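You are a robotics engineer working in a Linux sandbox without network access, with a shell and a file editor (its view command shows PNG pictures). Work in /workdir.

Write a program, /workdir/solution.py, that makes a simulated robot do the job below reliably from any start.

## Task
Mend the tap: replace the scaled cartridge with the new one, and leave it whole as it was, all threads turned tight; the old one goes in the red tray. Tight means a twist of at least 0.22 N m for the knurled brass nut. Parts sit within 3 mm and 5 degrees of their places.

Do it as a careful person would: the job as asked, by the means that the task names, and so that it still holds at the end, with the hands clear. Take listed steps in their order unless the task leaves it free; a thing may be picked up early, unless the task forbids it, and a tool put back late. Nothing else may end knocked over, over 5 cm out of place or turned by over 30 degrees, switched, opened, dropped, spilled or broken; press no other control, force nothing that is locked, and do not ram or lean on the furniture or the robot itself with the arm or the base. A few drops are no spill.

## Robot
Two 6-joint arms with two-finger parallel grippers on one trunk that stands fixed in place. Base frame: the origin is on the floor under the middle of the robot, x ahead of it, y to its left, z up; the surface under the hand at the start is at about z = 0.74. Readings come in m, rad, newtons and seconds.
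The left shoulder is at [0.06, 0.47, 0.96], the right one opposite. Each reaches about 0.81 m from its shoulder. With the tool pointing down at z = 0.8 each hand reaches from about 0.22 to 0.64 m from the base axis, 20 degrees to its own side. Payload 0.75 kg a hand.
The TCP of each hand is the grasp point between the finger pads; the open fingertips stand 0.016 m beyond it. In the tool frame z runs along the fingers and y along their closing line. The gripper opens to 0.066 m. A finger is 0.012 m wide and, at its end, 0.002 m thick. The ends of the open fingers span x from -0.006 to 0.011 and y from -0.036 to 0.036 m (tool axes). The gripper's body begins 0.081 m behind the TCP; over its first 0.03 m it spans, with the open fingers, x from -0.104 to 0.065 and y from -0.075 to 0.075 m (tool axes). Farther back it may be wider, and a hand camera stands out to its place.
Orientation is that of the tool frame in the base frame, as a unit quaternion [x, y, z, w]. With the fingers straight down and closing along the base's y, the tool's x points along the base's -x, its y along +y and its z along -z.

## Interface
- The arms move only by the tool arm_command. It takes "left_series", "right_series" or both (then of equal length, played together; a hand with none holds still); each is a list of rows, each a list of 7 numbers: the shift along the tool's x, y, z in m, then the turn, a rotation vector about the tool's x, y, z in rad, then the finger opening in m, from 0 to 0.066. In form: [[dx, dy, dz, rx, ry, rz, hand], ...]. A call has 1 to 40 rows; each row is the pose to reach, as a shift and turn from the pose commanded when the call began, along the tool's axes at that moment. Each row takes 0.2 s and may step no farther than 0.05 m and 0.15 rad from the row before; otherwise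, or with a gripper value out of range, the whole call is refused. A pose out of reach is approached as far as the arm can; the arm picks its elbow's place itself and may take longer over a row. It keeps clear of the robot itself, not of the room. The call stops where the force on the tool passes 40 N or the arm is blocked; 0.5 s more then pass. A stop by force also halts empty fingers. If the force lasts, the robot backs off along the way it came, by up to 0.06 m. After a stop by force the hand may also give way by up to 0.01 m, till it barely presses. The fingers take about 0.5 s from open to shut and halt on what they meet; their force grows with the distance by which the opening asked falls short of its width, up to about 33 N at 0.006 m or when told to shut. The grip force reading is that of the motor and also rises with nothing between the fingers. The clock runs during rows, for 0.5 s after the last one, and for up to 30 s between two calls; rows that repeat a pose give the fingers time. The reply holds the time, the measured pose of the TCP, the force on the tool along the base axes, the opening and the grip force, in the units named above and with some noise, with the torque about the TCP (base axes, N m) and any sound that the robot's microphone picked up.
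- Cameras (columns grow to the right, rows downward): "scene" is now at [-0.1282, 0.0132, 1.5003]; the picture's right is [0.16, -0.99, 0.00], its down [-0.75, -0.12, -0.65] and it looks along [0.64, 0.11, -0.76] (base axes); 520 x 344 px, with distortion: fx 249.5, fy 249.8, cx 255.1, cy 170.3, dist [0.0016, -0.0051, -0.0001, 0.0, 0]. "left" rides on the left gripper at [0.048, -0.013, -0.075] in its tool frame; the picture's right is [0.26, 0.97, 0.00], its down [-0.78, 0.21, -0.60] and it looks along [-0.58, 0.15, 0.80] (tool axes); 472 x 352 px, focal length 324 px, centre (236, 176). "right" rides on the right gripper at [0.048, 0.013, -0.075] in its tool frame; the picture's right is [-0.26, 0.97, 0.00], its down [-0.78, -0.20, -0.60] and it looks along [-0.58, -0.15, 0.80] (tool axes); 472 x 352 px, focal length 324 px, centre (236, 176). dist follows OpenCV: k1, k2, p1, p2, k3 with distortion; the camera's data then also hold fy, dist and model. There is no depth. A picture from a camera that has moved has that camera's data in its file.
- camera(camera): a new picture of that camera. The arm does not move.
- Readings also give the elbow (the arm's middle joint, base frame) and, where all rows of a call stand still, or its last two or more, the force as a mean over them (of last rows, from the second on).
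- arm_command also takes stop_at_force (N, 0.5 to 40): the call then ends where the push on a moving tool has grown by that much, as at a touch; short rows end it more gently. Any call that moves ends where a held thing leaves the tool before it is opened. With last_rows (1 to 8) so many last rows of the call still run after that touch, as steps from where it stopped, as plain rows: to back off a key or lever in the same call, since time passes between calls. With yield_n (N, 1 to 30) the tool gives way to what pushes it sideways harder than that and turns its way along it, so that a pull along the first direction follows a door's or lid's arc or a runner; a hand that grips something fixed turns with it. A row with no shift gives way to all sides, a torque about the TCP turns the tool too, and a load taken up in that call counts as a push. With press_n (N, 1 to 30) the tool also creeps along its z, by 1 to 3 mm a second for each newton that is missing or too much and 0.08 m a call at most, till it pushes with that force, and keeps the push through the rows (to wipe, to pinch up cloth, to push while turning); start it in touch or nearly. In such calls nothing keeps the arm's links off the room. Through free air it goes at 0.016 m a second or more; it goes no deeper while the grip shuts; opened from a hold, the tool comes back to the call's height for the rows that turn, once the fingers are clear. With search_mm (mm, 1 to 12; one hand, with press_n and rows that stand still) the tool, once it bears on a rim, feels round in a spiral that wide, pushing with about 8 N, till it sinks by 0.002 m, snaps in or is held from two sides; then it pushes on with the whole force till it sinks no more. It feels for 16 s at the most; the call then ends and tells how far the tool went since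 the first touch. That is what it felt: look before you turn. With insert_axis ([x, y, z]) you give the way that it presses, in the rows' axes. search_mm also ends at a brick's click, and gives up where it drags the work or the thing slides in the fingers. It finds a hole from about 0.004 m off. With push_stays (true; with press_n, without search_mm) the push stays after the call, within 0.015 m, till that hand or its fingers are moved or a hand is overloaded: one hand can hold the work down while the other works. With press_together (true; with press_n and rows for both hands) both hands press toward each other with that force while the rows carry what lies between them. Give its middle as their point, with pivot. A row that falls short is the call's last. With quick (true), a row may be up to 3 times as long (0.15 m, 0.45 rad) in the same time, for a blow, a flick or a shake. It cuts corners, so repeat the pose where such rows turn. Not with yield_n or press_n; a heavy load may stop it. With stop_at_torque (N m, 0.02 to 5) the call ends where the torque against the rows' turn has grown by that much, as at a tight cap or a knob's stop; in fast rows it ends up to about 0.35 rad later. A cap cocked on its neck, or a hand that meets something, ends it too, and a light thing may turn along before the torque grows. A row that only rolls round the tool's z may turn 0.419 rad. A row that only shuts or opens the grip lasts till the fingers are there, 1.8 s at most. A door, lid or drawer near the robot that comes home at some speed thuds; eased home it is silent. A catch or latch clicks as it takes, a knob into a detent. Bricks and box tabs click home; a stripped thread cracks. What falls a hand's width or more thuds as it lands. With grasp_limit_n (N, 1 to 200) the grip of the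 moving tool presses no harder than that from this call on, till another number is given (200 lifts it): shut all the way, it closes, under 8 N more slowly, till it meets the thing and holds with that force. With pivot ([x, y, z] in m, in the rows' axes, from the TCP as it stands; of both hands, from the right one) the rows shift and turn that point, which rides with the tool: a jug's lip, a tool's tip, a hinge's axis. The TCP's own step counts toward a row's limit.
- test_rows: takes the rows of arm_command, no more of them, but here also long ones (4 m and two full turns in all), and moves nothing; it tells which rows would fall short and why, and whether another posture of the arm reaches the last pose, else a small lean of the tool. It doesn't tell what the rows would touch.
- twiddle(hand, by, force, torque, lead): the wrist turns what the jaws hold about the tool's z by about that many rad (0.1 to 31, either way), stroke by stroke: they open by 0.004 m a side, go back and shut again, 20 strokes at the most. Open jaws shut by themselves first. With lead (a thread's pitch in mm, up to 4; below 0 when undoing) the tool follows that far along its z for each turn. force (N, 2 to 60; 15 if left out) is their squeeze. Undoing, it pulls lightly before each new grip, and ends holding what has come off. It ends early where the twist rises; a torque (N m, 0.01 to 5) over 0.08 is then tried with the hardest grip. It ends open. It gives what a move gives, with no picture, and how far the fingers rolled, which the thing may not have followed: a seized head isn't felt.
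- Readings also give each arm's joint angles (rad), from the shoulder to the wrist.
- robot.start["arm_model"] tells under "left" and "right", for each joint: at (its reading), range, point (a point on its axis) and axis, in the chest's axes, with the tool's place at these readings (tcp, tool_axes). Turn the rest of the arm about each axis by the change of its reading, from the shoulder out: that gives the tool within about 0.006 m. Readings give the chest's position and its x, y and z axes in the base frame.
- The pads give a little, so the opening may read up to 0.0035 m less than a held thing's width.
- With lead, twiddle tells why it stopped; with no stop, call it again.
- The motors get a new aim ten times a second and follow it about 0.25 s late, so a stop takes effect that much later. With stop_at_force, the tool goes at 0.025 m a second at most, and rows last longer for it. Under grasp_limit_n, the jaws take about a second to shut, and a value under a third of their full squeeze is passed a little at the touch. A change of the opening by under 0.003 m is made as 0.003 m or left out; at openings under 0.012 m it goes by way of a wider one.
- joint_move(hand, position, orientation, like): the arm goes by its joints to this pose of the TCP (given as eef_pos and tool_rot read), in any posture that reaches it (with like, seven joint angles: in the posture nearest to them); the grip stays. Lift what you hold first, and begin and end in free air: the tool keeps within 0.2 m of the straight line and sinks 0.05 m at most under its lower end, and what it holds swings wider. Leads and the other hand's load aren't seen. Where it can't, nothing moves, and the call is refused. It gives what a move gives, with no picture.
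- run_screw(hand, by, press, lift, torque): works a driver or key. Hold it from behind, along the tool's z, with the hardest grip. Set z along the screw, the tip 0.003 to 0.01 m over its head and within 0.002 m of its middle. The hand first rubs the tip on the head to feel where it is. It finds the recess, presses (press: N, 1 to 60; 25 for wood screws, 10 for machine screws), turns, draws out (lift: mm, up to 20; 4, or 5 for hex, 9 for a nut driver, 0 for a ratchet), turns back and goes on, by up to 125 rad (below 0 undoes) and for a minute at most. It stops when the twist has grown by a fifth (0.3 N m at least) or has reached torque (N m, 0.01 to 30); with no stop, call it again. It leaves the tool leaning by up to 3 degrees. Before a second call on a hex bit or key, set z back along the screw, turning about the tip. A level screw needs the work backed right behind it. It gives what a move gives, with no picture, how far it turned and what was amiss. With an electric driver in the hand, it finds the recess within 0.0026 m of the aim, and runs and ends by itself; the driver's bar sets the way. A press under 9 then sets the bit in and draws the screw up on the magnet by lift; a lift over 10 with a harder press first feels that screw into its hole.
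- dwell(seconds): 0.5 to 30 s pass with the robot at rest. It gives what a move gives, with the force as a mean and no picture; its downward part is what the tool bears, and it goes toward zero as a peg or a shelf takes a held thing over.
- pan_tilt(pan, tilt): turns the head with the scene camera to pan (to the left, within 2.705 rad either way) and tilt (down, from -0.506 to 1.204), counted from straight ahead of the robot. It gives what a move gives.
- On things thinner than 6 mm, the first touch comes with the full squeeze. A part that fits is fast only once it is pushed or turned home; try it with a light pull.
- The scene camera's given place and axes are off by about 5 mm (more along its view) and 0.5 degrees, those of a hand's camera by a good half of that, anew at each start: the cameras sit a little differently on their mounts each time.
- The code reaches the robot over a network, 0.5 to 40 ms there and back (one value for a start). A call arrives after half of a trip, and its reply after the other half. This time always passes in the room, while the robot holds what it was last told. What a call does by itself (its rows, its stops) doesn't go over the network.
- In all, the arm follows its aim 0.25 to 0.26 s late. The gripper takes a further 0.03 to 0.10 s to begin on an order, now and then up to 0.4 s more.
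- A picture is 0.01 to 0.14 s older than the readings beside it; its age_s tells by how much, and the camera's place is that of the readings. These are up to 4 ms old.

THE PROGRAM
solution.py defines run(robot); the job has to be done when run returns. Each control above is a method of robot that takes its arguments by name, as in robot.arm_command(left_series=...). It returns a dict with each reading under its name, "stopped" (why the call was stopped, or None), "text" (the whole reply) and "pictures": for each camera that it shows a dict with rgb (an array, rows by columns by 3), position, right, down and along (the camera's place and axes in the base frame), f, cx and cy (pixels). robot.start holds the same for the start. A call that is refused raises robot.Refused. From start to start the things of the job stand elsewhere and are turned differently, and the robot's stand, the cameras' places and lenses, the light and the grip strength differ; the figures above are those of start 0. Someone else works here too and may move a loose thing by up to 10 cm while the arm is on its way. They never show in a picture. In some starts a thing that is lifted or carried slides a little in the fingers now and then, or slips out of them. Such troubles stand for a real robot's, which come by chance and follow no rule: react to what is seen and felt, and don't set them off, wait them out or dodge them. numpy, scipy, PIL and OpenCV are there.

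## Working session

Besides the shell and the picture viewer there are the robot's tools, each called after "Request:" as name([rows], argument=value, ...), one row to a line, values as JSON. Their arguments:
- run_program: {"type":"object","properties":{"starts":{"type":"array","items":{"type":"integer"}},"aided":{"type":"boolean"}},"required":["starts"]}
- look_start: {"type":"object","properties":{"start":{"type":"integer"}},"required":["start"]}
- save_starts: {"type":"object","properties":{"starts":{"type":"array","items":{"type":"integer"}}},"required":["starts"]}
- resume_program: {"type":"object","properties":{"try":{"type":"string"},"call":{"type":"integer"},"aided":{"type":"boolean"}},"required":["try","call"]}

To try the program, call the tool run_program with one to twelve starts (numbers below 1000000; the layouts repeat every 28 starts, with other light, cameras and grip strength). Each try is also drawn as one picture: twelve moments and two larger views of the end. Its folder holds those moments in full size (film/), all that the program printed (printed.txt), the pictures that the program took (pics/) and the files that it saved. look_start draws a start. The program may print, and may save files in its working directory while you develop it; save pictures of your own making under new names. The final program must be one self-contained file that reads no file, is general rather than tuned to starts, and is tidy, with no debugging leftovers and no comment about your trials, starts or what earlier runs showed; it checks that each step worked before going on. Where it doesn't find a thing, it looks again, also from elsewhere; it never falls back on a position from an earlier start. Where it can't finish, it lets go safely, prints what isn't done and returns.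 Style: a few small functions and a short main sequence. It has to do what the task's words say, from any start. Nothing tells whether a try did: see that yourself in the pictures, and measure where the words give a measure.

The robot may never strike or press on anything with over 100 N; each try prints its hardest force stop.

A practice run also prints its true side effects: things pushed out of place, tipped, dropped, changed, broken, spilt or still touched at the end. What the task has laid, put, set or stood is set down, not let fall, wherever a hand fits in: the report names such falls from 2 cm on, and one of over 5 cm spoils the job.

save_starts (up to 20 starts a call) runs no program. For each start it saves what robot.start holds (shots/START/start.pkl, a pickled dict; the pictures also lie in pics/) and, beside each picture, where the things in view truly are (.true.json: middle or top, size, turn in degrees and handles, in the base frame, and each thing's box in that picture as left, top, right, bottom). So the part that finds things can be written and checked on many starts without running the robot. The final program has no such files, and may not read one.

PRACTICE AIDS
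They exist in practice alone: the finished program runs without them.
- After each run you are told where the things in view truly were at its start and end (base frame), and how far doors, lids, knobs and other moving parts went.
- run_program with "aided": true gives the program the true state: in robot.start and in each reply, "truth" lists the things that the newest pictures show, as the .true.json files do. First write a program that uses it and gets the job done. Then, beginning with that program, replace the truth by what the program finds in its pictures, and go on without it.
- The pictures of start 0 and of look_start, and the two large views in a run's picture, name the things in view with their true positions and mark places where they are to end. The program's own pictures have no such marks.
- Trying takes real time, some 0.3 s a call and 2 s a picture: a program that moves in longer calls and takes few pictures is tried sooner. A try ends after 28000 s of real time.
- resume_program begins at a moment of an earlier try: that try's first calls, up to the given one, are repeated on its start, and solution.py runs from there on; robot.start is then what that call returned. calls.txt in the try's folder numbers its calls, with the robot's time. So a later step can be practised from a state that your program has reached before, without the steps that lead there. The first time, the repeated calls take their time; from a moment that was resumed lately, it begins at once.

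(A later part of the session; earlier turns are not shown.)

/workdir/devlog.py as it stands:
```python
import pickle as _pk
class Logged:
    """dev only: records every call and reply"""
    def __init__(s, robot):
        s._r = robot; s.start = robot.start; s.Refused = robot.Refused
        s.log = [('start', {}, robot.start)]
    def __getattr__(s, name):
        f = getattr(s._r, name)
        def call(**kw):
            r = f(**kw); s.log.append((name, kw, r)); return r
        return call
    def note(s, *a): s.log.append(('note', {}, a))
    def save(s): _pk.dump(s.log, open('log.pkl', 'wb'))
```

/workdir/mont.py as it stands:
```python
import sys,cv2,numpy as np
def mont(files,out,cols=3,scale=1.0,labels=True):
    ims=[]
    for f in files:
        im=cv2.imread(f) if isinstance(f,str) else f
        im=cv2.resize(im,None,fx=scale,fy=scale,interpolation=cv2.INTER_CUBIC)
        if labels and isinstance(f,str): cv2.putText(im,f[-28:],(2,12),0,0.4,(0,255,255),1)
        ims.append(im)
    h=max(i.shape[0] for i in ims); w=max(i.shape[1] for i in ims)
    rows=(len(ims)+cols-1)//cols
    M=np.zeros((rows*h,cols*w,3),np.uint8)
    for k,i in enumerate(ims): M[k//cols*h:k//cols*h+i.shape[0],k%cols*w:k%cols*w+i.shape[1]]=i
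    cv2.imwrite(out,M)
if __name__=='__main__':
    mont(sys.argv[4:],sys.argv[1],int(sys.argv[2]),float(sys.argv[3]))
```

```bash
cd /workdir; ls runs/006_start0; head -78 runs/006_start0/printed.txt | sed 's/  */ /g' | cut -c1-200
```

```text
calls.txt
film
film.png
log.pkl
pics
printed.txt
solution.py
 t 6.3 p [0.4031 0.0488 0.9309] rv [ 0. -0.1 -52. ] F [-11.7 15.5 -3.1] T [-0.2 -0.19 -0.05] w 0.0661 ff 0.0 q [0.887, 0.724, 0.0, 0.895, 0.0, 1.522, -0.019] stop None
cmd [-4. 0. 0.] [0. 0. 0.] got [-4.6 -0.4 0.3] [0. 0. 0.] F [20.1 0.3 4.6] T [-0.03 -0.28 0.01] [0.888, 0.747, 0.0, 0.853, 0.0, 1.541, -0.017]
cmd [-4. 0. 0.] [0. 0. 0.] got [-3.6 0.1 -0.1] [0. 0. 0.] F [20.6 -0.7 3. ] T [-0.06 -0.29 0.02] [0.888, 0.768, 0.0, 0.815, 0.0, 1.557, -0.017]
cmd [-4. 0. 0.] [0. 0. 0.] got [-4. -0.2 0. ] [0.05 0.1 0. ] F [21.2 -0.7 4. ] T [-0.08 -0.27 0.03] [0.888, 0.792, 0.0, 0.773, 0.0, 1.578, -0.017]
cmd [-4. 0. 0.] [0. 0. 0.] got [-4.3 0.5 0.3] [0. 0. 0.] F [22.4 -0.4 3.3] T [-0.03 -0.27 0.01] [0.888, 0.819, 0.0, 0.723, 0.0, 1.6, -0.017]
cmd [-4. 0. 0.] [0. 0. 0.] got [-3.9 -0.1 -0.5] [ 0.05 -0.15 -0.15] F [22.7 0.6 4.9] T [ 0. -0.29 0. ] [0.888, 0.843, 0.0, 0.675, 0.0, 1.621, -0.017]
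cmd [-4. 0. 0.] [0. 0. 0.] got [-3.8 0.1 -0.1] [0. 0. 0.] F [23.9 -0.8 5.3] T [-0.02 -0.31 0.01] [0.888, 0.873, 0.0, 0.618, 0.0, 1.649, -0.017]
cmd [4. 0. 0.] [0. 0. 0.] got [ 3.5 -0.3 11.1] [ 0.09 1.23 -0. ] F [-16.6 0.3 -3.4] T [-0.02 0.29 0.04] [0.888, 0.873, 0.0, 0.658, 0.0, 1.632, -0.017]
cmd [4. 0. 0.] [0. 0. 0.] got [ 4.6 0.1 11.5] [-0.07 1.18 0.05] F [-27.1 0. -2.6] T [-0.06 0.3 0.03] [0.888, 0.867, 0.0, 0.705, 0.0, 1.611, -0.017]
cmd [4. 0. 0.] [0. 0. 0.] got [ 4.6 -0.1 -0.1] [0. 0. 0.] F [-25.8 -0.5 -2.5] T [-0.02 0.29 0.04] [0.888, 0.838, 0.0, 0.759, 0.0, 1.585, -0.017]
cmd [4. 0. 0.] [0. 0. 0.] got [3.1 0.2 0.7] [0. 0. 0.] F [-24.8 0.1 -2.2] T [-0.03 0.33 0.01] [0.888, 0.819, 0.0, 0.799, 0.0, 1.566, -0.017]
cmd [4. 0. 0.] [0. 0. 0.] got [ 4.7 -0.1 -0.1] [0. 0. 0.] F [-24.1 0.8 -0.9] T [-0.02 0.29 0.03] [0.888, 0.792, 0.0, 0.845, 0.0, 1.545, -0.017]
cmd [4. 0. 0.] [0. 0. 0.] got [ 3.9 0.2 -0. ] [0. 0. 0.] F [-24. 0.5 -2.5] T [-0.05 0.28 0.03] [0.888, 0.77, 0.0, 0.885, 0.0, 1.525, -0.019]
cmd [4. 0. 0.] [0. 0. 0.] got [ 4.1 -0.4 -1. ] [0. 0. 0.] F [-23.2 0.2 -1.3] T [0. 0.32 0.04] [0.888, 0.75, 0.0, 0.918, 0.0, 1.513, -0.019]
cmd [4. 0. 0.] [0. 0. 0.] got [3.8 0.1 0.9] [0. 0. 0.] F [-22.7 -0.2 -1.8] T [-0.03 0.26 0.06] [0.888, 0.731, 0.0, 0.955, 0.0, 1.494, -0.019]
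cmd [4. 0. 0.] [0. 0. 0.] got [ 4. -0.1 -0.6] [0. 0. 0.] F [-21.3 0.5 -1.5] T [-0.07 0.29 0.05] [0.888, 0.712, 0.0, 0.988, 0.0, 1.482, -0.019]
cmd [4. 0. 0.] [0. 0. 0.] got [ 4.2 -0. 0.1] [0. 0. 0.] F [-21.4 0.7 -1.4] T [-0.01 0.26 0.05] [0.888, 0.695, 0.0, 1.019, 0.0, 1.468, -0.019]
cmd [-4. 0. 0.] [0. 0. 0.] got [-3.1 -0.1 -6.1] [ 0.06 -0.67 0.1 ] F [ 3. -0.2 3.9] T [-0.03 -0.15 -0. ] [0.888, 0.695, 0.0, 0.998, 0.0, 1.477, -0.019]
cmd [-4. 0. 0.] [0. 0. 0.] got [-4.4 0.1 -8.9] [-0.14 -1.08 -0. ] F [13.5 0.3 4.5] T [-0.04 -0.3 0.04] [0.888, 0.695, 0.0, 0.967, 0.0, 1.489, -0.019]
cmd [-4. 0. 0.] [0. 0. 0.] got [-4.7 0.1 -6.2] [-0.04 -0.62 -0. ] F [19.1 0.2 3.7] T [-0.03 -0.28 -0. ] [0.888, 0.707, 0.0, 0.927, 0.0, 1.508, -0.019]
cmd [-4. 0. 0.] [0. 0. 0.] got [-3.3 0.1 0.7] [0. 0. 0.] F [18.5 0.7 2.7] T [-0.05 -0.24 -0.01] [0.888, 0.724, 0.0, 0.897, 0.0, 1.52, -0.019]
cmd [ 0. -4. 0.] [0. 0. 0.] got [-0.8 -2.8 -0.3] [0. 0. 0.] F [12.5 0. 1.1] T [-0.03 -0.15 0.03] [0.894, 0.726, 0.0, 0.894, 0.0, 1.522, -0.014]
cmd [ 0. -4. 0.] [0. 0. 0.] got [-0.3 -4.7 0.1] [0. 0. 0.] F [15.7 0.2 1.6] T [-0.05 -0.21 -0.02] [0.901, 0.728, 0.0, 0.892, 0.0, 1.522, -0.005]
cmd [ 0. -4. 0.] [0. 0. 0.] got [ 0. -4.1 -0.1] [0. 0. 0.] F [ 5. 0.4 -1.2] T [-0.02 -0. 0.03] [0.909, 0.726, 0.0, 0.892, 0.0, 1.522, 0.003]
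cmd [ 0. -4. 0.] [0. 0. 0.] got [-0.1 -4. 0.7] [ 0.05 -0.15 -0.15] F [-6.4 1. -4.2] T [0.02 0.31 0.04] [0.916, 0.726, 0.0, 0.894, 0.0, 1.518, 0.01]
cmd [ 0. -4. 0.] [0. 0. 0.] got [ 0.2 -4.1 -0.1] [ 0.15 0.05 -0. ] F [ 1.7 0.3 -0.7] T [-0. 0.05 0.03] [0.923, 0.726, 0.0, 0.894, 0.0, 1.518, 0.017]
cmd [ 0. -4. 0.] [0. 0. 0.] got [ 0. -4.1 0. ] [0. 0. 0.] F [ 2.6 -0.4 -1.6] T [-0.05 0.06 0.01] [0.93, 0.726, 0.0, 0.894, 0.002, 1.518, 0.026]
cmd [0. 4. 0.] [0. 0. 0.] got [-0.3 1.7 -0. ] [0. 0. 0.] F [-2.5 0.1 -2.6] T [ 0.04 0.16 -0.01] [0.929, 0.726, 0.0, 0.894, 0.0, 1.518, 0.023]
cmd [0. 4. 0.] [0. 0. 0.] got [0.1 3.8 0.1] [0. 0. 0.] F [-2.8 0.1 -2.4] T [-0.03 0.14 -0.02] [0.922, 0.726, 0.0, 0.894, 0.0, 1.518, 0.016]
cmd [0. 4. 0.] [0. 0. 0.] got [-0.1 3.6 -0.1] [-0.15 -0.05 0. ] F [-3.3 -0.5 -2.6] T [-0.06 0.13 -0.03] [0.915, 0.726, 0.0, 0.894, 0.0, 1.518, 0.009]
cmd [0. 4. 0.] [0. 0. 0.] got [-0. 4.7 0.2] [0. 0. 0.] F [-2. 0.2 -2.4] T [-0.03 0.15 -0.01] [0.906, 0.728, 0.0, 0.894, 0.0, 1.518, 0.002]
cmd [0. 4. 0.] [0. 0. 0.] got [-0.3 3.5 0. ] [0. 0. 0.] F [-1.6 -0.4 -0.9] T [ 0. 0.14 -0.06] [0.899, 0.728, 0.0, 0.894, 0.0, 1.518, -0.005]
cmd [0. 4. 0.] [0. 0. 0.] got [-0. 4.1 -0. ] [0. 0. 0.] F [-5.3 -1.1 -3.3] T [-0.03 0.28 0. ] [0.892, 0.728, 0.0, 0.894, 0.0, 1.518, -0.012]
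cmd [0. 4. 0.] [0. 0. 0.] got [ 0.2 4.5 -0.2] [0. 0. 0.] F [ 0.6 -1.1 -1. ] T [-0.04 0.02 -0.05] [0.883, 0.728, 0.0, 0.892, 0.0, 1.518, -0.021]
cmd [0. 4. 0.] [0. 0. 0.] got [0. 3.7 0.2] [0. 0. 0.] F [-1.2 0.4 -4. ] T [-0.04 0.24 -0.04] [0.878, 0.728, 0.0, 0.892, 0.0, 1.518, -0.028]
cmd [0. 4. 0.] [0. 0. 0.] got [ 0.2 4.7 -0. ] [0. 0. 0.] F [ 1.4 -0.8 -1.5] T [-0.09 -0. -0.01] [0.869, 0.728, 0.0, 0.892, 0.0, 1.518, -0.037]
cmd [0. 4. 0.] [0. 0. 0.] got [0.1 4. 0.1] [0. 0. 0.] F [ 3.7 -1.2 -1.2] T [-0.05 -0.02 0. ] [0.862, 0.728, 0.0, 0.892, 0.0, 1.518, -0.044]
cmd [ 0. -4. 0.] [0. 0. 0.] got [-0. -1.4 -0.2] [0. 0. 0.] F [ 2. 0.3 -1.1] T [-0.02 0.02 0.03] [0.864, 0.728, 0.0, 0.892, 0.0, 1.518, -0.042]
cmd [ 0. -4. 0.] [0. 0. 0.] got [-0.4 -3.6 0.1] [0. 0. 0.] F [-0.8 0.8 -2.4] T [-0.05 0.09 0.02] [0.871, 0.728, 0.0, 0.892, 0.0, 1.518, -0.035]
cmd [ 0. -4. 0.] [0. 0. 0.] got [ 0.1 -4.9 -0.1] [0. 0. 0.] F [-2.6 1.2 -2.6] T [-0.07 0.27 0.01] [0.88, 0.728, 0.0, 0.892, 0.0, 1.518, -0.026]
cmd [ 0. -4. 0.] [0. 0. 0.] got [-0. -3.8 0.1] [0. 0. 0.] F [-4.5 0.5 -3.5] T [-0.04 0.31 -0.01] [0.887, 0.728, 0.0, 0.894, 0.0, 1.518, -0.019]
cmd [ 0. 0. -4.] [0. 0. 0.] got [ 0.8 -0.2 -0.7] [-0. 0.26 0. ] F [16.2 -0.4 4.1] T [-0.04 -0.25 0.03] [0.887, 0.728, 0.0, 0.89, 0.0, 1.525, -0.019]
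cmd [ 0. 0. -4.] [0. 0. 0.] got [ 0.1 0.1 -4.2] [-0.05 0.15 0. ] F [16.6 0.4 4.3] T [-0.08 -0.3 -0.01] [0.887, 0.728, 0.0, 0.876, 0.0, 1.539, -0.019]
cmd [ 0. 0. -4.] [0. 0. 0.] got [-0.1 0.2 -3.6] [0. 0. 0.] F [16.9 -0.7 4.5] T [-0.06 -0.29 0.04] [0.887, 0.728, 0.0, 0.864, 0.0, 1.553, -0.019]
cmd [ 0. 0. -4.] [0. 0. 0.] got [-0.1 -0.2 -4.2] [0. 0. 0.] F [16.4 0.7 4.3] T [-0.07 -0.3 0.01] [0.887, 0.728, 0.0, 0.85, 0.0, 1.566, -0.019]
cmd [ 0. 0. -4.] [0. 0. 0.] got [ 0.3 -0. -3.3] [0.05 0.1 0. ] F [15.5 0.8 4.8] T [-0.08 -0.32 0.02] [0.887, 0.728, 0.0, 0.838, 0.0, 1.58, -0.019]
cmd [ 0. 0. -4.] [0. 0. 0.] got [-0.3 0.1 -4.8] [ 0.05 -0.15 0. ] F [17. 0.2 4.5] T [-0.02 -0.27 0.07] [0.887, 0.728, 0.0, 0.822, 0.0, 1.593, -0.019]
cmd [0. 0. 4.] [0. 0. 0.] got [-0.8 -0.3 1.4] [-0.1 -0.21 0. ] F [-7. 0.1 -3.5] T [-0.03 0.25 0.03] [0.887, 0.728, 0.0, 0.827, 0.0, 1.585, -0.019]
cmd [0. 0. 4.] [0. 0. 0.] got [ 0.1 -0.2 3. ] [0. 0. 0.] F [-7.1 -0. -3.6] T [-0.03 0.31 0.03] [0.887, 0.728, 0.0, 0.838, 0.0, 1.574, -0.017]
cmd [0. 0. 4.] [0. 0. 0.] got [-0.7 -0.1 3.2] [ 0.05 -0.15 -0. ] F [-5.8 -0. -4.2] T [-0.04 0.3 0. ] [0.887, 0.728, 0.0, 0.848, 0.0, 1.562, -0.017]
cmd [0. 0. 4.] [0. 0. 0.] got [0.5 0. 4.4] [0. 0. 0.] F [-5.7 -0.7 -4.3] T [-0.07 0.3 0.03] [0.887, 0.728, 0.0, 0.864, 0.0, 1.548, -0.017]
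cmd [0. 0. 4.] [0. 0. 0.] got [ 0.4 -0.1 5. ] [0. 0. 0.] F [-6.6 0. -4. ] T [-0.03 0.28 0.01] [0.887, 0.728, 0.0, 0.88, 0.0, 1.532, -0.017]
cmd [0. 0. 4.] [0. 0. 0.] got [-0.6 0.3 1.9] [ 0.05 -0.15 -0. ] F [-5.6 0.2 -4.4] T [-0.05 0.32 0.03] [0.887, 0.728, 0.0, 0.887, 0.0, 1.522, -0.017]
cmd [0. 0. 4.] [0. 0. 0.] got [ 1.3 -0.1 5.8] [-0.11 0.31 0. ] F [-7.1 -0.1 -3.8] T [-0.06 0.31 -0.02] [0.887, 0.728, 0.0, 0.906, 0.0, 1.506, -0.017]
cmd [0. 0. 4.] [0. 0. 0.] got [-1.6 -0.2 0.3] [ 0.06 -0.41 -0. ] F [-2.6 1. -3.9] T [-0.01 0.31 0.04] [0.888, 0.728, 0.0, 0.908, 0.0, 1.499, -0.017]
cmd [0. 0. 4.] [0. 0. 0.] got [0.8 0.1 4.4] [0.05 0.1 0.15] F [ 0.6 0.7 -3.4] T [-0.04 0.3 0.01] [0.888, 0.728, 0.0, 0.922, 0.0, 1.485, -0.017]
cmd [0. 0. 4.] [0. 0. 0.] got [-0.5 0.1 2. ] [-0.1 -0.21 0. ] F [-3.1 0.8 -5.4] T [0.01 0.29 0.05] [0.888, 0.728, 0.0, 0.929, 0.0, 1.477, -0.017]
cmd [ 0. 0. -4.] [0. 0. 0.] got [ 0.1 0.1 -0. ] [0. 0. 0.] F [ 6.2 0.2 -0.1] T [-0.04 -0.3 0.01] [0.888, 0.728, 0.0, 0.929, 0.0, 1.477, -0.017]
cmd [ 0. 0. -4.] [0. 0. 0.] got [ 1.9 0.1 -0.6] [-0.01 0.51 0. ] F [17.6 -0.1 4. ] T [-0.04 -0.31 -0.02] [0.888, 0.728, 0.0, 0.927, 0.0, 1.487, -0.017]
cmd [ 0. 0. -4.] [0. 0. 0.] got [ 0.5 -0.1 -1.9] [ 0.05 0.36 -0.15] F [15.7 -0.6 3.7] T [-0.06 -0.31 0.01] [0.887, 0.728, 0.0, 0.92, 0.0, 1.497, -0.017]
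cmd [ 0. 0. -4.] [0. 0. 0.] got [ 0.2 -0.2 -3.2] [0. 0. 0.] F [14.6 0. 4.2] T [-0.03 -0.28 0.02] [0.887, 0.728, 0.0, 0.909, 0.0, 1.51, -0.017]
cmd [0. 0. 0.] [-0.9 0. 0. ] got [-1.3 0.9 -3.1] [-0.71 -0.42 0.15] F [-6.8 1.2 -3.5] T [0.07 0.33 0.03] [0.892, 0.728, 0.0, 0.899, -0.012, 1.513, -0.014]
cmd [0. 0. 0.] [-0.9 0. 0. ] got [-0.1 -0.1 -0.1] [-0.87 0.04 0. ] F [-2.4 1.1 -2.1] T [ 0.04 0.19 -0.02] [0.897, 0.728, 0.0, 0.899, -0.028, 1.513, -0.007]
cmd [0. 0. 0.] [-0.9 0. 0. ] got [ 0.1 -0.7 -1.1] [-0.93 0.2 -0.1 ] F [17.8 0.6 2.8] T [ 0.07 -0.24 0.03] [0.904, 0.728, 0.0, 0.895, -0.044, 1.518, 0.0]
cmd [0. 0. 0.] [0.9 0. 0. ] got [-0.6 -2.5 -0.2] [ 0.62 -0.3 -0.01] F [-2. 0.2 -2.7] T [-0.08 0.28 -0.05] [0.904, 0.728, 0.0, 0.895, -0.033, 1.517, 0.0]
cmd [0. 0. 0.] [0.9 0. 0. ] got [0. 0.9 0.3] [ 1.13 -0.04 -0.05] F [ 0.5 -0.1 -2.4] T [-0.06 0.18 0.03] [0.897, 0.728, 0.0, 0.895, -0.014, 1.517, -0.009]
cmd [0. 0. 0.] [0.9 0. 0. ] got [ 0.5 0. -0.5] [0.51 0.26 0. ] F [19.1 -1. 3.7] T [-0.06 -0.29 0.01] [0.892, 0.728, 0.0, 0.894, -0.003, 1.52, -0.014]
cmd [0. 0. 0.] [0.9 0. 0. ] got [-0.5 -0.4 -0. ] [ 0.82 -0.14 -0. ] F [12.3 -1.7 2. ] T [-0.06 -0.31 -0.06] [0.888, 0.728, 0.0, 0.894, 0.01, 1.518, -0.019]
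cmd [0. 0. 0.] [0.9 0. 0. ] got [ 0. -0.5 -0.1] [ 1.13 -0.04 0.05] F [ 0.6 -0.7 -1.4] T [-0.06 0.16 -0.02] [0.881, 0.728, 0.0, 0.894, 0.03, 1.518, -0.024]
cmd [0. 0. 0.] [-0.9 0. 0. ] got [ 0.1 2. -0.2] [-0.62 0.04 -0.05] F [9.9 0. 0.7] T [ 0.04 -0.15 0. ] [0.881, 0.728, 0.0, 0.894, 0.019, 1.518, -0.024]
cmd [0. 0. 0.] [-0.9 0. 0. ] got [-0.2 0.6 0.2] [-0.87 -0.21 0.16] F [-7. 0.8 -3. ] T [0.05 0.27 0.03] [0.887, 0.728, 0.0, 0.894, 0.003, 1.517, -0.019]
cmd [0. 0. 0.] [ 0. -0.9 0. ] got [0.1 0.2 6.4] [-0.1 0.05 0. ] F [-11.3 0.9 -3. ] T [0.08 0.34 0.01] [0.887, 0.728, 0.0, 0.916, 0.002, 1.494, -0.019]
cmd [0. 0. 0.] [ 0. -0.9 0. ] got [ 0.9 -0.1 7.3] [-0.26 -0. 0. ] F [-17.8 0.3 -2. ] T [0.1 0.32 0.01] [0.888, 0.726, 0.0, 0.941, -0.002, 1.47, -0.017]
cmd [0. 0. 0.] [ 0. -0.9 0. ] got [ 0.8 -0.4 6.3] [ 0.21 -0.1 -0. ] F [-16.2 0. 0.3] T [-0.06 0.21 0. ] [0.888, 0.724, 0.0, 0.967, 0.0, 1.445, -0.017]
cmd [0. 0. 0.] [0. 0.9 0. ] got [ 0.5 0. -0. ] [-0.05 0.15 0. ] F [ 0.1 -0.2 5.5] T [-0.02 -0.32 0.03] [0.888, 0.724, 0.0, 0.967, 0.0, 1.447, -0.017]
cmd [0. 0. 0.] [0. 0.9 0. ] got [ -0.4 0.1 -10.8] [-0. 0.26 -0.1 ] F [11.8 1. 4.7] T [ 0.03 -0.3 0.02] [0.888, 0.724, 0.0, 0.93, 0.0, 1.487, -0.017]
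cmd [0. 0. 0.] [0. 0.9 0. ] got [-1.3 -0.1 -9.4] [ 0. -0.26 0.1 ] F [ 9.9 -0.3 0.9] T [-0.05 -0.16 0.02] [0.888, 0.724, 0.0, 0.899, 0.0, 1.517, -0.017]
cmd [0. 0. 0.] [0. 0.9 0. ] got [ 0.6 -0.3 -1.1] [-0.01 1.02 0. ] F [19.7 -0.7 3.3] T [ 0.01 -0.29 -0.01] [0.888, 0.737, 0.0, 0.871, 0.0, 1.545, -0.017]
```

```bash
cd /workdir; cat > kin.py <<'E'
import numpy as np
from scipy.spatial.transform import Rotation as Rot
DOWN = np.array([[-1.,0,0],[0,1,0],[0,0,-1]])
def rot(v):
    v=np.asarray(v,float); a=np.sqrt(v@v)
    if a<1e-12: return np.eye(3)
    x,y,z=v/a; K=np.array([[0,-z,y],[z,0,-x],[-y,x,0]])
    return np.eye(3)+np.sin(a)*K+(1-np.cos(a))*K@K
def rotvec(R): return Rot.from_matrix(R).as_rotvec()
def Rz(a): return rot([0,0,a])
def Ry(a): return rot([0,a,0])
def Rx(a): return rot([a,0,0])
def pose(p,R=np.eye(3)):
    T=np.eye(4); T[:3,:3]=R; T[:3,3]=p; return T
def inv(T): return pose(-T[:3,:3].T@T[:3,3],T[:3,:3].T)
J6=[0,1,3,4,5,6]
class Chain:
    def __init__(s,start,side):
        m=start['arm_model'][side]; chest=np.array(start['chest position'])
        s.at=np.array(m['at'])[J6]; s.range=np.array(m['range'])[J6]
        s.axis=np.array(m['axis'])[J6]; s.axis/=np.linalg.norm(s.axis,axis=1)[:,None]
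        s.point=np.array(m['point'])[J6]+chest
        s.tool=pose(np.array(m['tcp'])+chest,Rot.from_matrix(np.array(m['tool_axes']).T).as_matrix())
    def fk(s,q,jac=False):
        T=np.eye(4); ax=[]; pt=[]
        for a,p,d in zip(s.axis,s.point,q-s.at):
            ax.append(T[:3,:3]@a); pt.append(T[:3,:3]@p+T[:3,3])
            R=rot(a*d); T=T@pose(p-R@p,R)
        T=T@s.tool
        if not jac: return T
        ax=np.array(ax)
        return T,np.vstack([np.cross(ax,T[:3,3]-np.array(pt)).T,ax.T])
    def ik(s,G,q):
        q=np.array(q,float)
        for _ in range(40):
            T,J=s.fk(q,True)
            e=np.r_[G[:3,3]-T[:3,3],rotvec(G[:3,:3]@T[:3,:3].T)]
            if np.abs(e).max()<1e-6: return q
            d=np.linalg.solve(J.T@J+1e-6*np.eye(6),J.T@e)
            q+=d*min(1,0.4/np.abs(d).max())
        return None
def reading(r,side): return pose(r[side+'_eef_pos'],Rot.from_quat(r[side+'_tool_rot']).as_matrix())
E
python3 - <<'E'
import pickle,numpy as np
from kin import *
np.set_printoptions(precision=4,suppress=True,linewidth=200)
L=pickle.load(open('runs/006_start0/log.pkl','rb'))
st=L[0][2]; c=Chain(st,'left')
Tc=reading(st,'left'); Tc[:3,:3]=Tc[:3,:3]
out=[]
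for n,kw,r in L[1:]:
    if 'left_series' in kw:
        row=np.array(kw['left_series'][-1]); Tc=Tc@pose(row[:3],rot(row[3:6]))
    qr=np.array(r['left_joint angles'])[J6]
    T=reading(r,'left'); q=c.ik(T,qr); qc=c.ik(Tc,q)
    _,J=c.fk(q,True); tau=J.T@np.r_[r['left_contact_force'],r['left_ft_torque']]
    out.append(np.r_[qc-q,tau,q-qr])
out=np.array(out)
for o in out[::4]: print((o[:6]*1000).round(1),o[6:12].round(2),(o[12:]*1000).round(1))
for i in range(6):
    k,b=np.polyfit(out[3:,i],out[3:,6+i],1); print(i,k,b,np.std(out[3:,6+i]-k*out[3:,i]-b))
print(L[1][2]['left_tool_rot'])
E
```

```text
[ 0.4  0.  -0.   0.   0.   0.4] [ 0.39  0.13 -0.11  0.17 -0.08  0.05] [-0.3 -2.   1.7 -0.8 -2.1  1.1]
[ 1.5 -0.7  7.2  1.  -9.1  6. ] [ 0.21  1.98  4.83  0.02  3.84 -0.02] [ 0.3 -0.3  2.2 -0.8 -1.3 -2.3]
[ 2.4 -0.5  7.6 -0.9 -8.9  4.2] [ 0.24  3.45  5.54  0.06  4.47 -0.01] [-0.2 -2.3  5.9  1.  -3.9 -0.1]
[  2.2 -51.   24.7  -0.6 -17.6   4.9] [ 0.21 -1.62 -5.33  0.04 -4.62 -0.01] [-0.3 -1.1  0.6  0.7 -1.8 -1.2]
[  1.9 -46.1  16.8  -0.6 -14.6   4.6] [ 0.37 -1.38 -5.33  0.08 -4.27 -0.06] [-0.3  1.1 -0.4  0.7  1.   0.7]
[ 1.5 -9.1  3.   0.4 -7.3  6. ] [-0.24  2.37  4.02 -0.14  2.41 -0.04] [ 0.   0.1  1.4 -0.2 -1.2 -0.6]
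[  2.5  -2.4   9.9   0.9 -10.2   6.9] [-0.18  1.13  3.63 -0.11  2.93  0.02] [ 1.  -1.2  0.1 -0.8 -0.3 -0.6]
[ 3.3 -0.   4.  -2.7 -4.9  5.3] [ 0.26 -0.73  0.14  0.04  0.58 -0.01] [ 0.5 -0.2  1.5  0.7 -0.6 -0.6]
[-1.7 -1.   5.1  0.  -4.1  0.1] [-0.14 -1.21 -0.99 -0.08 -0.24  0.01] [ 0.2 -2.6  3.   0.1 -2.5 -0.8]
[-2.3 -1.6  6.2  0.  -4.6 -0.5] [-0.22 -1.97 -1.22 -0.1  -0.    0.04] [-0.7 -1.   2.   0.2 -1.2  0.3]
[ 4.6 -2.4  7.7 -0.  -5.3  6.4] [-0.4  -1.24 -0.8  -0.2  -0.07 -0.02] [-0.6 -0.1  0.5  0.2 -0.5  0.4]
[ 2.8 -5.4  2.7  1.1 -4.5  4.6] [-0.37  2.45  4.47 -0.2   3.01  0.01] [-0.1  0.1 -0.3 -1.   2.2  1. ]
[ 3.5 -6.2  3.8 -0.7 -3.9  5.3] [-0.19  2.28  4.35 -0.11  3.13 -0.07] [-0.8  0.2  0.5  0.9  0.4  0.3]
[ 2.1 -3.7 12.6 -0.  -9.   3.9] [ 0.45 -2.16 -2.17  0.08 -0.84 -0.03] [ 0.6 -1.6  1.8  0.1 -2.3 -0.4]
[  1.7  -0.1  16.3  -0.1 -11.7   3.6] [-0.49 -1.91 -1.44 -0.22 -0.22 -0.04] [-0.  -0.3 -1.1  0.3 -0.2 -0. ]
[ 2.   1.4 -5.9  1.   1.9  6.4] [-0.16  2.68  4.9  -0.08  3.21  0.02] [-0.3 -1.9  2.1 -0.8 -1.7 -2.8]
[ 3.9 -1.7  0.9 -2.3 -1.3  8.6] [-0.58 -1.03 -0.96 -0.18 -0.29  0.02] [-0.2 -1.8  2.4  0.3 -0.6 -2.2]
[-2.8 -3.3  8.4  4.6 -9.4 -1.2] [ 0.41  2.36  4.95  0.1   3.53 -0.01] [ 0.5  0.  -0.7 -1.5  1.   1.7]
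[ 3.4 -0.3  2.8 -3.7 -0.9  8.1] [-0.35 -1.58 -2.15 -0.1  -1.14 -0.04] [-0.7 -3.   4.8  0.8 -4.6 -2.5]
[  1.5 -28.6 -12.6   0.4  11.2   6. ] [ 0.15  2.66  1.34  0.03 -0.3  -0.03] [ 0.1  0.1  0.3  0.1 -0.5 -2.6]
[ 1.4  3.8  0.8 -1.3 -5.   3.3] [0.03 2.37 5.09 0.05 3.79 0.01] [ 0.4 -1.8  3.1  1.1 -2.   0.5]
[  1.5 -29.2  15.   -1.4 -11.7   5.7] [ 0.13 -1.82 -4.18 -0.01 -3.05 -0.04] [ 0.2  1.9 -1.3  1.5  1.3  0.9]
[  1.3 -28.9  14.4  -1.2 -11.5  -3.1] [ 0.21  1.02  0.05 -0.01 -0.56  0.  ] [ 0.4  1.6 -0.7  1.3  1.  -0.4]
[  1.3 -28.9  14.4  -1.  -11.5   8.5] [ 0.47 -1.53 -3.95  0.1  -3.04 -0.03] [ 0.4  1.6 -0.8  1.2  1.1  1.1]
0 -80.94987477751091 0.08591094577201654 0.2741438565175855
1 31.42421517652491 0.20670805741895998 1.7215516302318963
2 -298.9208452953734 2.4629964914038234 2.7017786128929937
3 7.691880141872702 -0.044536229511142326 0.11029614604936815
4 235.11487361360147 1.8302673253609885 2.2584469871837123
5 -5.7063151275221715 0.012031698519594153 0.02131580436093077
[0.0, 1.0, 0.003, -0.003]
```

```bash
cd /workdir; cat > arm1.py <<'E'
class Arm:
    def __init__(s, robot, side):
        s.robot, s.side = robot, side
        s.chain = Chain(robot.start, side)
        s.grip = 0.066
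        s.update(robot.start); s.cmd = s.T.copy()
    def update(s, r):
        s.r = r; s.T = reading(r, s.side)
        s.q = np.array(r[s.side+'_joint angles'])[J6]
        q = s.chain.ik(s.T, s.q)
        if q is not None and np.abs(q-s.q).max()<0.05: s.q = q
        s.F = np.array(r[s.side+'_contact_force']); s.M = np.array(r[s.side+'_ft_torque']); s.w = r[s.side+'_grip_width']
    def send(s, poses, grips=None, **kw):
        rows = []
        for k,P in enumerate(poses):
            D = inv(s.cmd) @ P
            rows.append([*map(float, D[:3,3]), *map(float, rotvec(D[:3,:3])), s.grip if grips is None else grips[k]])
        r = s.robot.arm_command(**{s.side+'_series': rows}, **kw)
        s.update(r)
        s.cmd = s.T.copy() if r['stopped'] else poses[-1].copy()
        return r
    def go(s, G, grip=None, step=0.03, astep=0.12, hold=1, **kw):
        if grip is not None: s.grip = grip
        d = G[:3,3]-s.cmd[:3,3]; w = rotvec(G[:3,:3]@s.cmd[:3,:3].T)
        n = max(1, int(np.ceil(max(np.linalg.norm(d)/step, np.linalg.norm(w)/astep))))
        P = [pose(s.cmd[:3,3]+d*k/n, rot(w*k/n)@s.cmd[:3,:3]) for k in range(1,n+1)]
        P += [P[-1]]*hold
        for i in range(0,len(P),40):
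            r = s.send(P[i:i+40], **kw)
            if r['stopped']: break
        return r
    def look(s):
        return s.robot.camera(camera=s.side)['pictures'][s.side]
    def st(s, tag=''):
        print(tag, 't', s.r['t'], 'p', s.T[:3,3], 'rv', np.degrees(rotvec(s.T[:3,:3]@DOWN.T)).round(1), 'F', s.F, 'M', s.M, 'w', s.w, 'ff', s.r[s.side+'_finger_force'], 'stop', s.r['stopped'])
E
cat kin.py arm1.py devlog.py > solution.py; cat >> solution.py <<'E'
def run(robot):
    robot = Logged(robot)
    try: main(robot)
    finally: robot.save()
def main(robot):
    rng=np.random.default_rng(1)
    th={t['name']:t for t in robot.start['truth']}
    tap=np.array(th['chrome shroud']['centre']); tap[2]=0.79
    arms={s:Arm(robot,s) for s in ('left','right')}
    for s,sg in (('left',1),('right',-1)): arms[s].go(pose([0.3,0.35*sg,1.05],DOWN))
    for s,sg in (('left',1),('right',-1)):
        a=arms[s]; n=0; G=[]
        while len(G)<(30 if s=='left' else 20):
            yaw=-sg*rng.uniform(-0.6,1.9)
            R=Rz(yaw)@Ry(rng.normal()*0.12)@Rx(rng.normal()*0.12)@DOWN
            d=R@np.array([-0.5+rng.normal()*0.12,0.15*sg+rng.normal()*0.08,0.85]); d/=np.linalg.norm(d)
            cam=tap-d*rng.uniform(0.2,0.33)
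            p=cam-R@np.array([0.048,-0.013*sg,-0.075])
            if p[2]<0.935: continue
            q=a.chain.ik(pose(p,R),a.q)
            if q is None or q[2]<0.45: continue
            G.append((yaw,pose(p,R)))
        G.sort(key=lambda g:g[0]+rng.normal()*0.3)
        for _,g in G:
            a.go(g,hold=2); a.look()
        a.go(pose([0.3,0.35*sg,1.05],DOWN))
E
```

```text
(no output)
```

Request:
run_program(starts=[0,29], aided=true)

```text
start 0: the program ran to its end; ended at 100 s after 104 calls; force stops 0; side effects: none; picture: runs/007_start0/film.png
truly, at the start (base frame, m): new cartridge middle [0.29, -0.004, 0.774], turned 75.0 degrees; chrome shroud middle [0.412, 0.03, 0.831], turned -90.0 degrees; tap lever middle [0.378, 0.03, 0.866], turned -90.0 degrees; red tray top [0.349, 0.229, 0.744], turned -123.0 degrees; red tray middle [0.349, 0.229, 0.752], turned -123.0 degrees; leaflet middle [0.634, 0.014, 0.873], turned -97.0 degrees
truly, at the end (base frame, m): new cartridge middle [0.29, -0.004, 0.774], turned 75.0 degrees; chrome shroud middle [0.412, 0.03, 0.831], turned -90.0 degrees; tap lever middle [0.378, 0.03, 0.866], turned -90.0 degrees; red tray top [0.349, 0.229, 0.744], turned -123.0 degrees; valve head middle [0.337, 0.51, 0.767], turned -90.0 degrees; valve head middle [0.417, 0.47, 0.767], turned -90.0 degrees; red tray middle [0.349, 0.229, 0.752], turned -123.0 degrees; valve head middle [0.417, 0.55, 0.767], turned -90.0 degrees; thermometer middle [0.507, 0.48, 0.76], turned -90.0 degrees; air vent middle [0.507, 0.55, 0.783], turned -90.0 degrees; drilled block middle [0.507, 0.515, 0.751], turned -90.0 degrees

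start 29: the program ran to its end; ended at 102 s after 104 calls; force stops 0; side effects: none; picture: runs/007_start29/film.png
truly, at the start (base frame, m): new cartridge middle [0.313, -0.123, 0.774], turned -94.0 degrees; chrome shroud middle [0.412, -0.02, 0.831], turned -90.0 degrees; tap lever middle [0.378, -0.02, 0.866], turned -90.0 degrees; red tray top [0.324, 0.133, 0.744], turned -67.0 degrees; red tray middle [0.324, 0.133, 0.752], turned -67.0 degrees; leaflet middle [0.653, -0.033, 0.873], turned -96.0 degrees; valve head middle [0.417, 0.42, 0.767], turned -90.0 degrees; valve head middle [0.337, 0.46, 0.767], turned -90.0 degrees; thermometer middle [0.507, 0.43, 0.76], turned -90.0 degrees
truly, at the end (base frame, m): new cartridge middle [0.313, -0.123, 0.774], turned -94.0 degrees; chrome shroud middle [0.412, -0.02, 0.831], turned -90.0 degrees; tap lever middle [0.378, -0.02, 0.866], turned -90.0 degrees; red tray top [0.324, 0.133, 0.744], turned -67.0 degrees; valve head middle [0.337, 0.46, 0.767], turned -90.0 degrees; valve head middle [0.417, 0.42, 0.767], turned -90.0 degrees; valve head middle [0.417, 0.5, 0.767], turned -90.0 degrees; thermometer middle [0.507, 0.43, 0.76], turned -90.0 degrees; air vent middle [0.507, 0.5, 0.783], turned -90.0 degrees; red tray middle [0.324, 0.133, 0.752], turned -67.0 degrees; drilled block middle [0.507, 0.465, 0.751], turned -90.0 degrees
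```

```bash
cd /workdir; python3 mont.py v/a.png 5 0.75 $(ls runs/007_start0/pics/*_left.png | tail -n +2 | awk 'NR%3==0') $(ls runs/007_start29/pics/*_right.png | tail -n +2 | awk 'NR%2==0'); python3 - <<'E'
import pickle
L=pickle.load(open('/workdir/runs/007_start0/log.pkl','rb'))
print(L[4][2]['truth']); print({k:v for k,v in L[4][2]['pictures']['left'].items() if k!='rgb'}); print(L[3][2].keys())
E
```

```text
[{'name': 'new cartridge', 'centre': [0.29, -0.004, 0.774], 'size': [0.035, 0.038, 0.068], 'yaw': 75.0, 'tilt': 0, 'foot_top_z': [0.74, 0.808]}, {'name': 'chrome shroud', 'centre': [0.412, 0.03, 0.831], 'size': [0.052, 0.052, 0.041], 'yaw': -90.0, 'tilt': 0, 'foot_top_z': [0.81, 0.851]}, {'name': 'tap lever', 'centre': [0.378, 0.03, 0.866], 'size': [0.048, 0.116, 0.025], 'yaw': -90.0, 'tilt': 0, 'foot_top_z': [0.853, 0.878]}, {'name': 'red tray', 'top': [0.349, 0.229, 0.744], 'size': [0.112, 0.092], 'yaw': -123.0}, {'name': 'red tray', 'centre': [0.349, 0.229, 0.752], 'size': [0.12, 0.1, 0.025], 'yaw': -123.0, 'tilt': 0, 'foot_top_z': [0.74, 0.765]}, {'name': 'leaflet', 'centre': [0.634, 0.014, 0.873], 'size': [0.42, 0.193, 0.265], 'yaw': -97.0, 'tilt': 0, 'foot_top_z': [0.74, 1.005]}, {'name': 'valve head', 'centre': [0.417, 0.47, 0.767], 'size': [0.04, 0.04, 0.054], 'yaw': -90.0, 'tilt': 0, 'foot_top_z': [0.74, 0.794]}, {'name': 'thermometer', 'centre': [0.507, 0.48, 0.76], 'size': [0.04, 0.04, 0.03], 'yaw': -90.0, 'tilt': 0, 'foot_top_z': [0.745, 0.775]}, {'name': 'valve head', 'centre': [0.337, 0.51, 0.767], 'size': [0.04, 0.04, 0.054], 'yaw': -90.0, 'tilt': 0, 'foot_top_z': [0.74, 0.794]}, {'name': 'drilled block', 'centre': [0.507, 0.515, 0.751], 'size': [0.125, 0.05, 0.022], 'yaw': -90.0, 'tilt': 0, 'foot_top_z': [0.74, 0.761]}, {'name': 'valve head',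 'centre': [0.417, 0.55, 0.767], 'size': [0.04, 0.04, 0.054], 'yaw': -90.0, 'tilt': 0, 'foot_top_z': [0.74, 0.794]}, {'name': 'air vent', 'centre': [0.507, 0.55, 0.783], 'size': [0.032, 0.032, 0.071], 'yaw': -90.0, 'tilt': 0, 'foot_top_z': [0.747, 0.818]}]
{'position': array([0.4243, 0.2152, 1.0537]), 'right': array([0.9998, 0.0059, 0.0155]), 'down': array([-0.0053, -0.7677,  0.6408]), 'along': array([ 0.0157, -0.6408, -0.7676]), 'f': 323.5, 'cx': 236.0, 'cy': 176.0, 'age_s': 0.047}
dict_keys(['stopped', 'text', 't', 'left_eef_pos', 'left_tool_rot', 'left_contact_force', 'left_mean force', 'left_ft_torque', 'left_grip_width', 'left_finger_force', 'left_joint angles', 'left_elbow', 'right_eef_pos', 'right_tool_rot', 'right_contact_force', 'right_mean force', 'right_ft_torque', 'right_grip_width', 'right_finger_force', 'right_joint angles', 'right_elbow', "left joints allow a turn about the tool's z of", 'chest position', 'chest axes', 'head pan, tilt', 'truth', 'pictures'])
```

View /workdir/v/a.png

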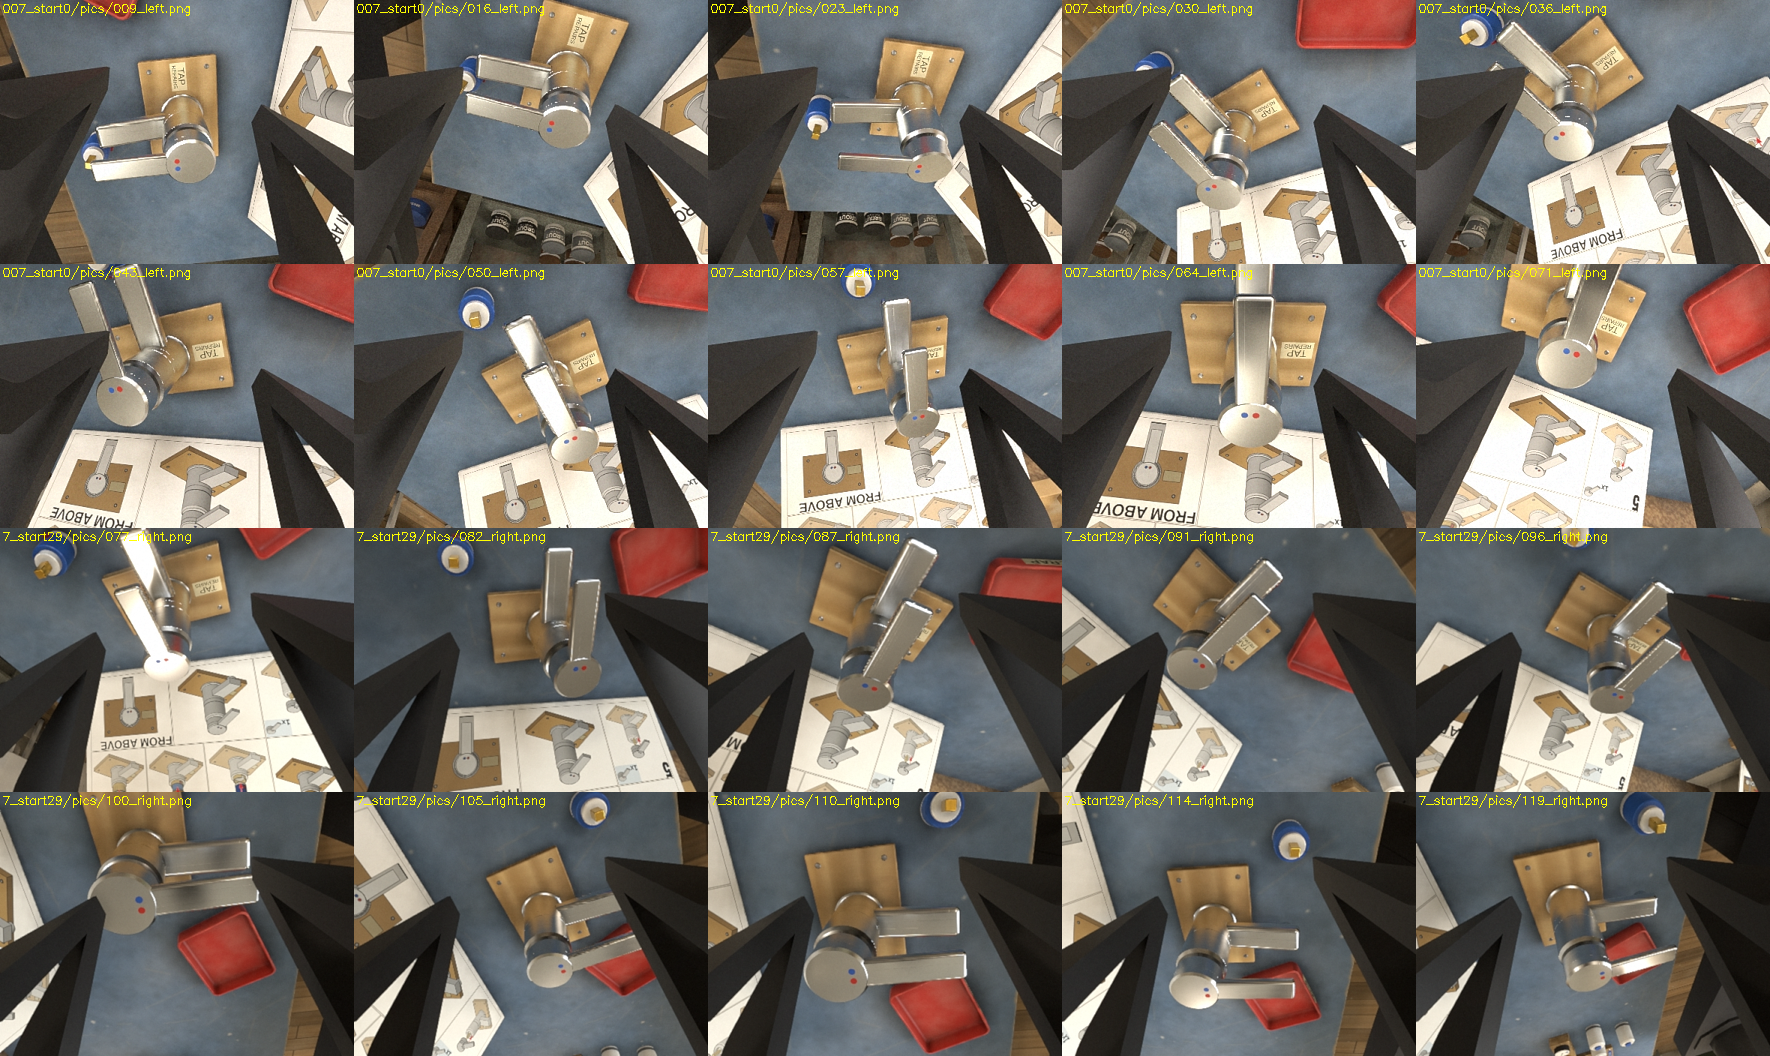

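```bash
cd /workdir; cat > dev1.py <<'E'
import pickle,numpy as np,cv2
from kin import *
from scipy.ndimage import map_coordinates
from scipy.optimize import least_squares
np.set_printoptions(precision=4,suppress=True,linewidth=200)
def views(path):
    L=pickle.load(open(path,'rb')); last=L[0][2]; out=[]; prev=last
    for n,kw,r in L[1:]:
        if n=='camera':
            side=kw['camera']; pic=r['pictures'][side]
            C=pose(pic['position'],Rot.from_matrix(np.c_[pic['right'],pic['down'],pic['along']]).as_matrix())
            out.append(dict(side=side,pic=pic,rgb=pic['rgb'],C=C,r=last,prev=prev,truth=r.get('truth'),T=reading(last,side) if side!='scene' else None))
        elif n!='note': prev=last; last=r
    return L[0][2],out
def proj(C,P,f=323.5,c=(236,176)):
    Q=(np.asarray(P)-C[:3,3])@C[:3,:3]
    return Q[...,:2]/Q[...,2:]*f+np.array(c)
def dots(rgb):
    f=rgb.astype(np.float32)+8
    r,g,b=f[...,0],f[...,1],f[...,2]
    red=(r-np.maximum(g,b))/r; blue=(b-np.maximum(r,g)*0.5-r*0.5)/b
    res=[]
    for m,t in ((red,0.35),(blue,0.3)):
        n,lab,st,cen=cv2.connectedComponentsWithStats((m>t).astype(np.uint8))
        c=[]
        for i in range(1,n):
            if 8<st[i,4]<400 and st[i,4]>0.5*st[i,2]*st[i,3]: c.append((cen[i],st[i,4]))
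        res.append(c)
    best=None
    for cr,ar in res[0]:
        for cb,ab in res[1]:
            d=np.linalg.norm(cr-cb); s=np.sqrt((ar+ab)/2)
            if 1.0*s<d<3.2*s and 0.4<ar/ab<2.5 and (best is None or ar+ab>best[0]): best=(ar+ab,cr,cb)
    return None if best is None else np.array(best[1:])
if __name__=='__main__':
  for run in ('007_start0','007_start29'):
    st,V=views(f'runs/{run}/log.pkl')
    tap=np.array([t for t in st['truth'] if t['name']=='chrome shroud'][0]['centre'])
    for v in V[::4]:
        d=dots(v['rgb'])
        print(v['side'],None if d is None else (d.mean(0)-proj(v['C'],[tap[0]-0.012,tap[1],0.878])).round(1), (inv(v['T'])@v['C'])[:3,3], np.degrees(rotvec((inv(v['T'])@v['C'])[:3,:3])).round(2))
E
python3 dev1.py
```

```text
left [ 9.3 -0.2] [ 0.0495 -0.0125 -0.0753] [-31.04 -24.08  72.36]
left [10.5 -0.3] [ 0.0491 -0.0123 -0.0755] [-31.05 -24.03  72.27]
left [10.6 -3.9] [ 0.049  -0.0126 -0.0753] [-30.99 -24.02  72.26]
left [13.  -0.8] [ 0.0494 -0.0125 -0.075 ] [-31.08 -24.    72.31]
left None [ 0.049  -0.0123 -0.0752] [-31.09 -23.9   72.35]
left None [ 0.0492 -0.0126 -0.075 ] [-31.18 -23.94  72.41]
left [12.4  4.7] [ 0.049  -0.0127 -0.0753] [-31.14 -23.79  72.43]
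left [12.4  4.7] [ 0.049  -0.0124 -0.0751] [-31.14 -23.91  72.34]
right [-0.4 -0.5] [ 0.0481  0.0125 -0.0752] [-25.67 -33.25 100.78]
right [-2.5 -0.3] [ 0.0483  0.0124 -0.0755] [-25.78 -33.25 100.77]
right [-3.5 -1.1] [ 0.0482  0.0125 -0.0752] [-25.76 -33.25 100.69]
right None [ 0.0481  0.0125 -0.0753] [-25.75 -33.38 100.78]
right None [ 0.0482  0.0125 -0.0752] [-25.81 -33.37 100.71]
left [-1.6 11.8] [ 0.0491 -0.0127 -0.075 ] [-31.22 -24.06  72.47]
left [-7.3  3.5] [ 0.0491 -0.0127 -0.0754] [-31.23 -23.95  72.55]
left [-8.6 -4.1] [ 0.0487 -0.0124 -0.0754] [-31.16 -23.96  72.46]
left [-5.6 -4.1] [ 0.049  -0.0126 -0.075 ] [-31.22 -24.01  72.41]
left None [ 0.0493 -0.0127 -0.0753] [-31.23 -23.96  72.41]
left None [ 0.0492 -0.013  -0.0751] [-31.25 -24.01  72.39]
left None [ 0.0493 -0.0127 -0.0755] [-31.28 -24.04  72.39]
left [ 7.4 -4.5] [ 0.0492 -0.0124 -0.0755] [-31.23 -24.04  72.42]
right [ 44.8 144.1] [ 0.0485  0.0126 -0.0751] [-25.75 -33.43 100.75]
right [-2.   3.3] [ 0.0482  0.0126 -0.0749] [-25.62 -33.43 100.77]
right [-2.5  1.3] [ 0.0479  0.0127 -0.0753] [-25.64 -33.45 100.72]
right [-4.2  5.7] [ 0.0481  0.0124 -0.0751] [-25.64 -33.42 100.79]
right None [ 0.0481  0.0125 -0.0753] [-25.61 -33.45 100.73]
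```

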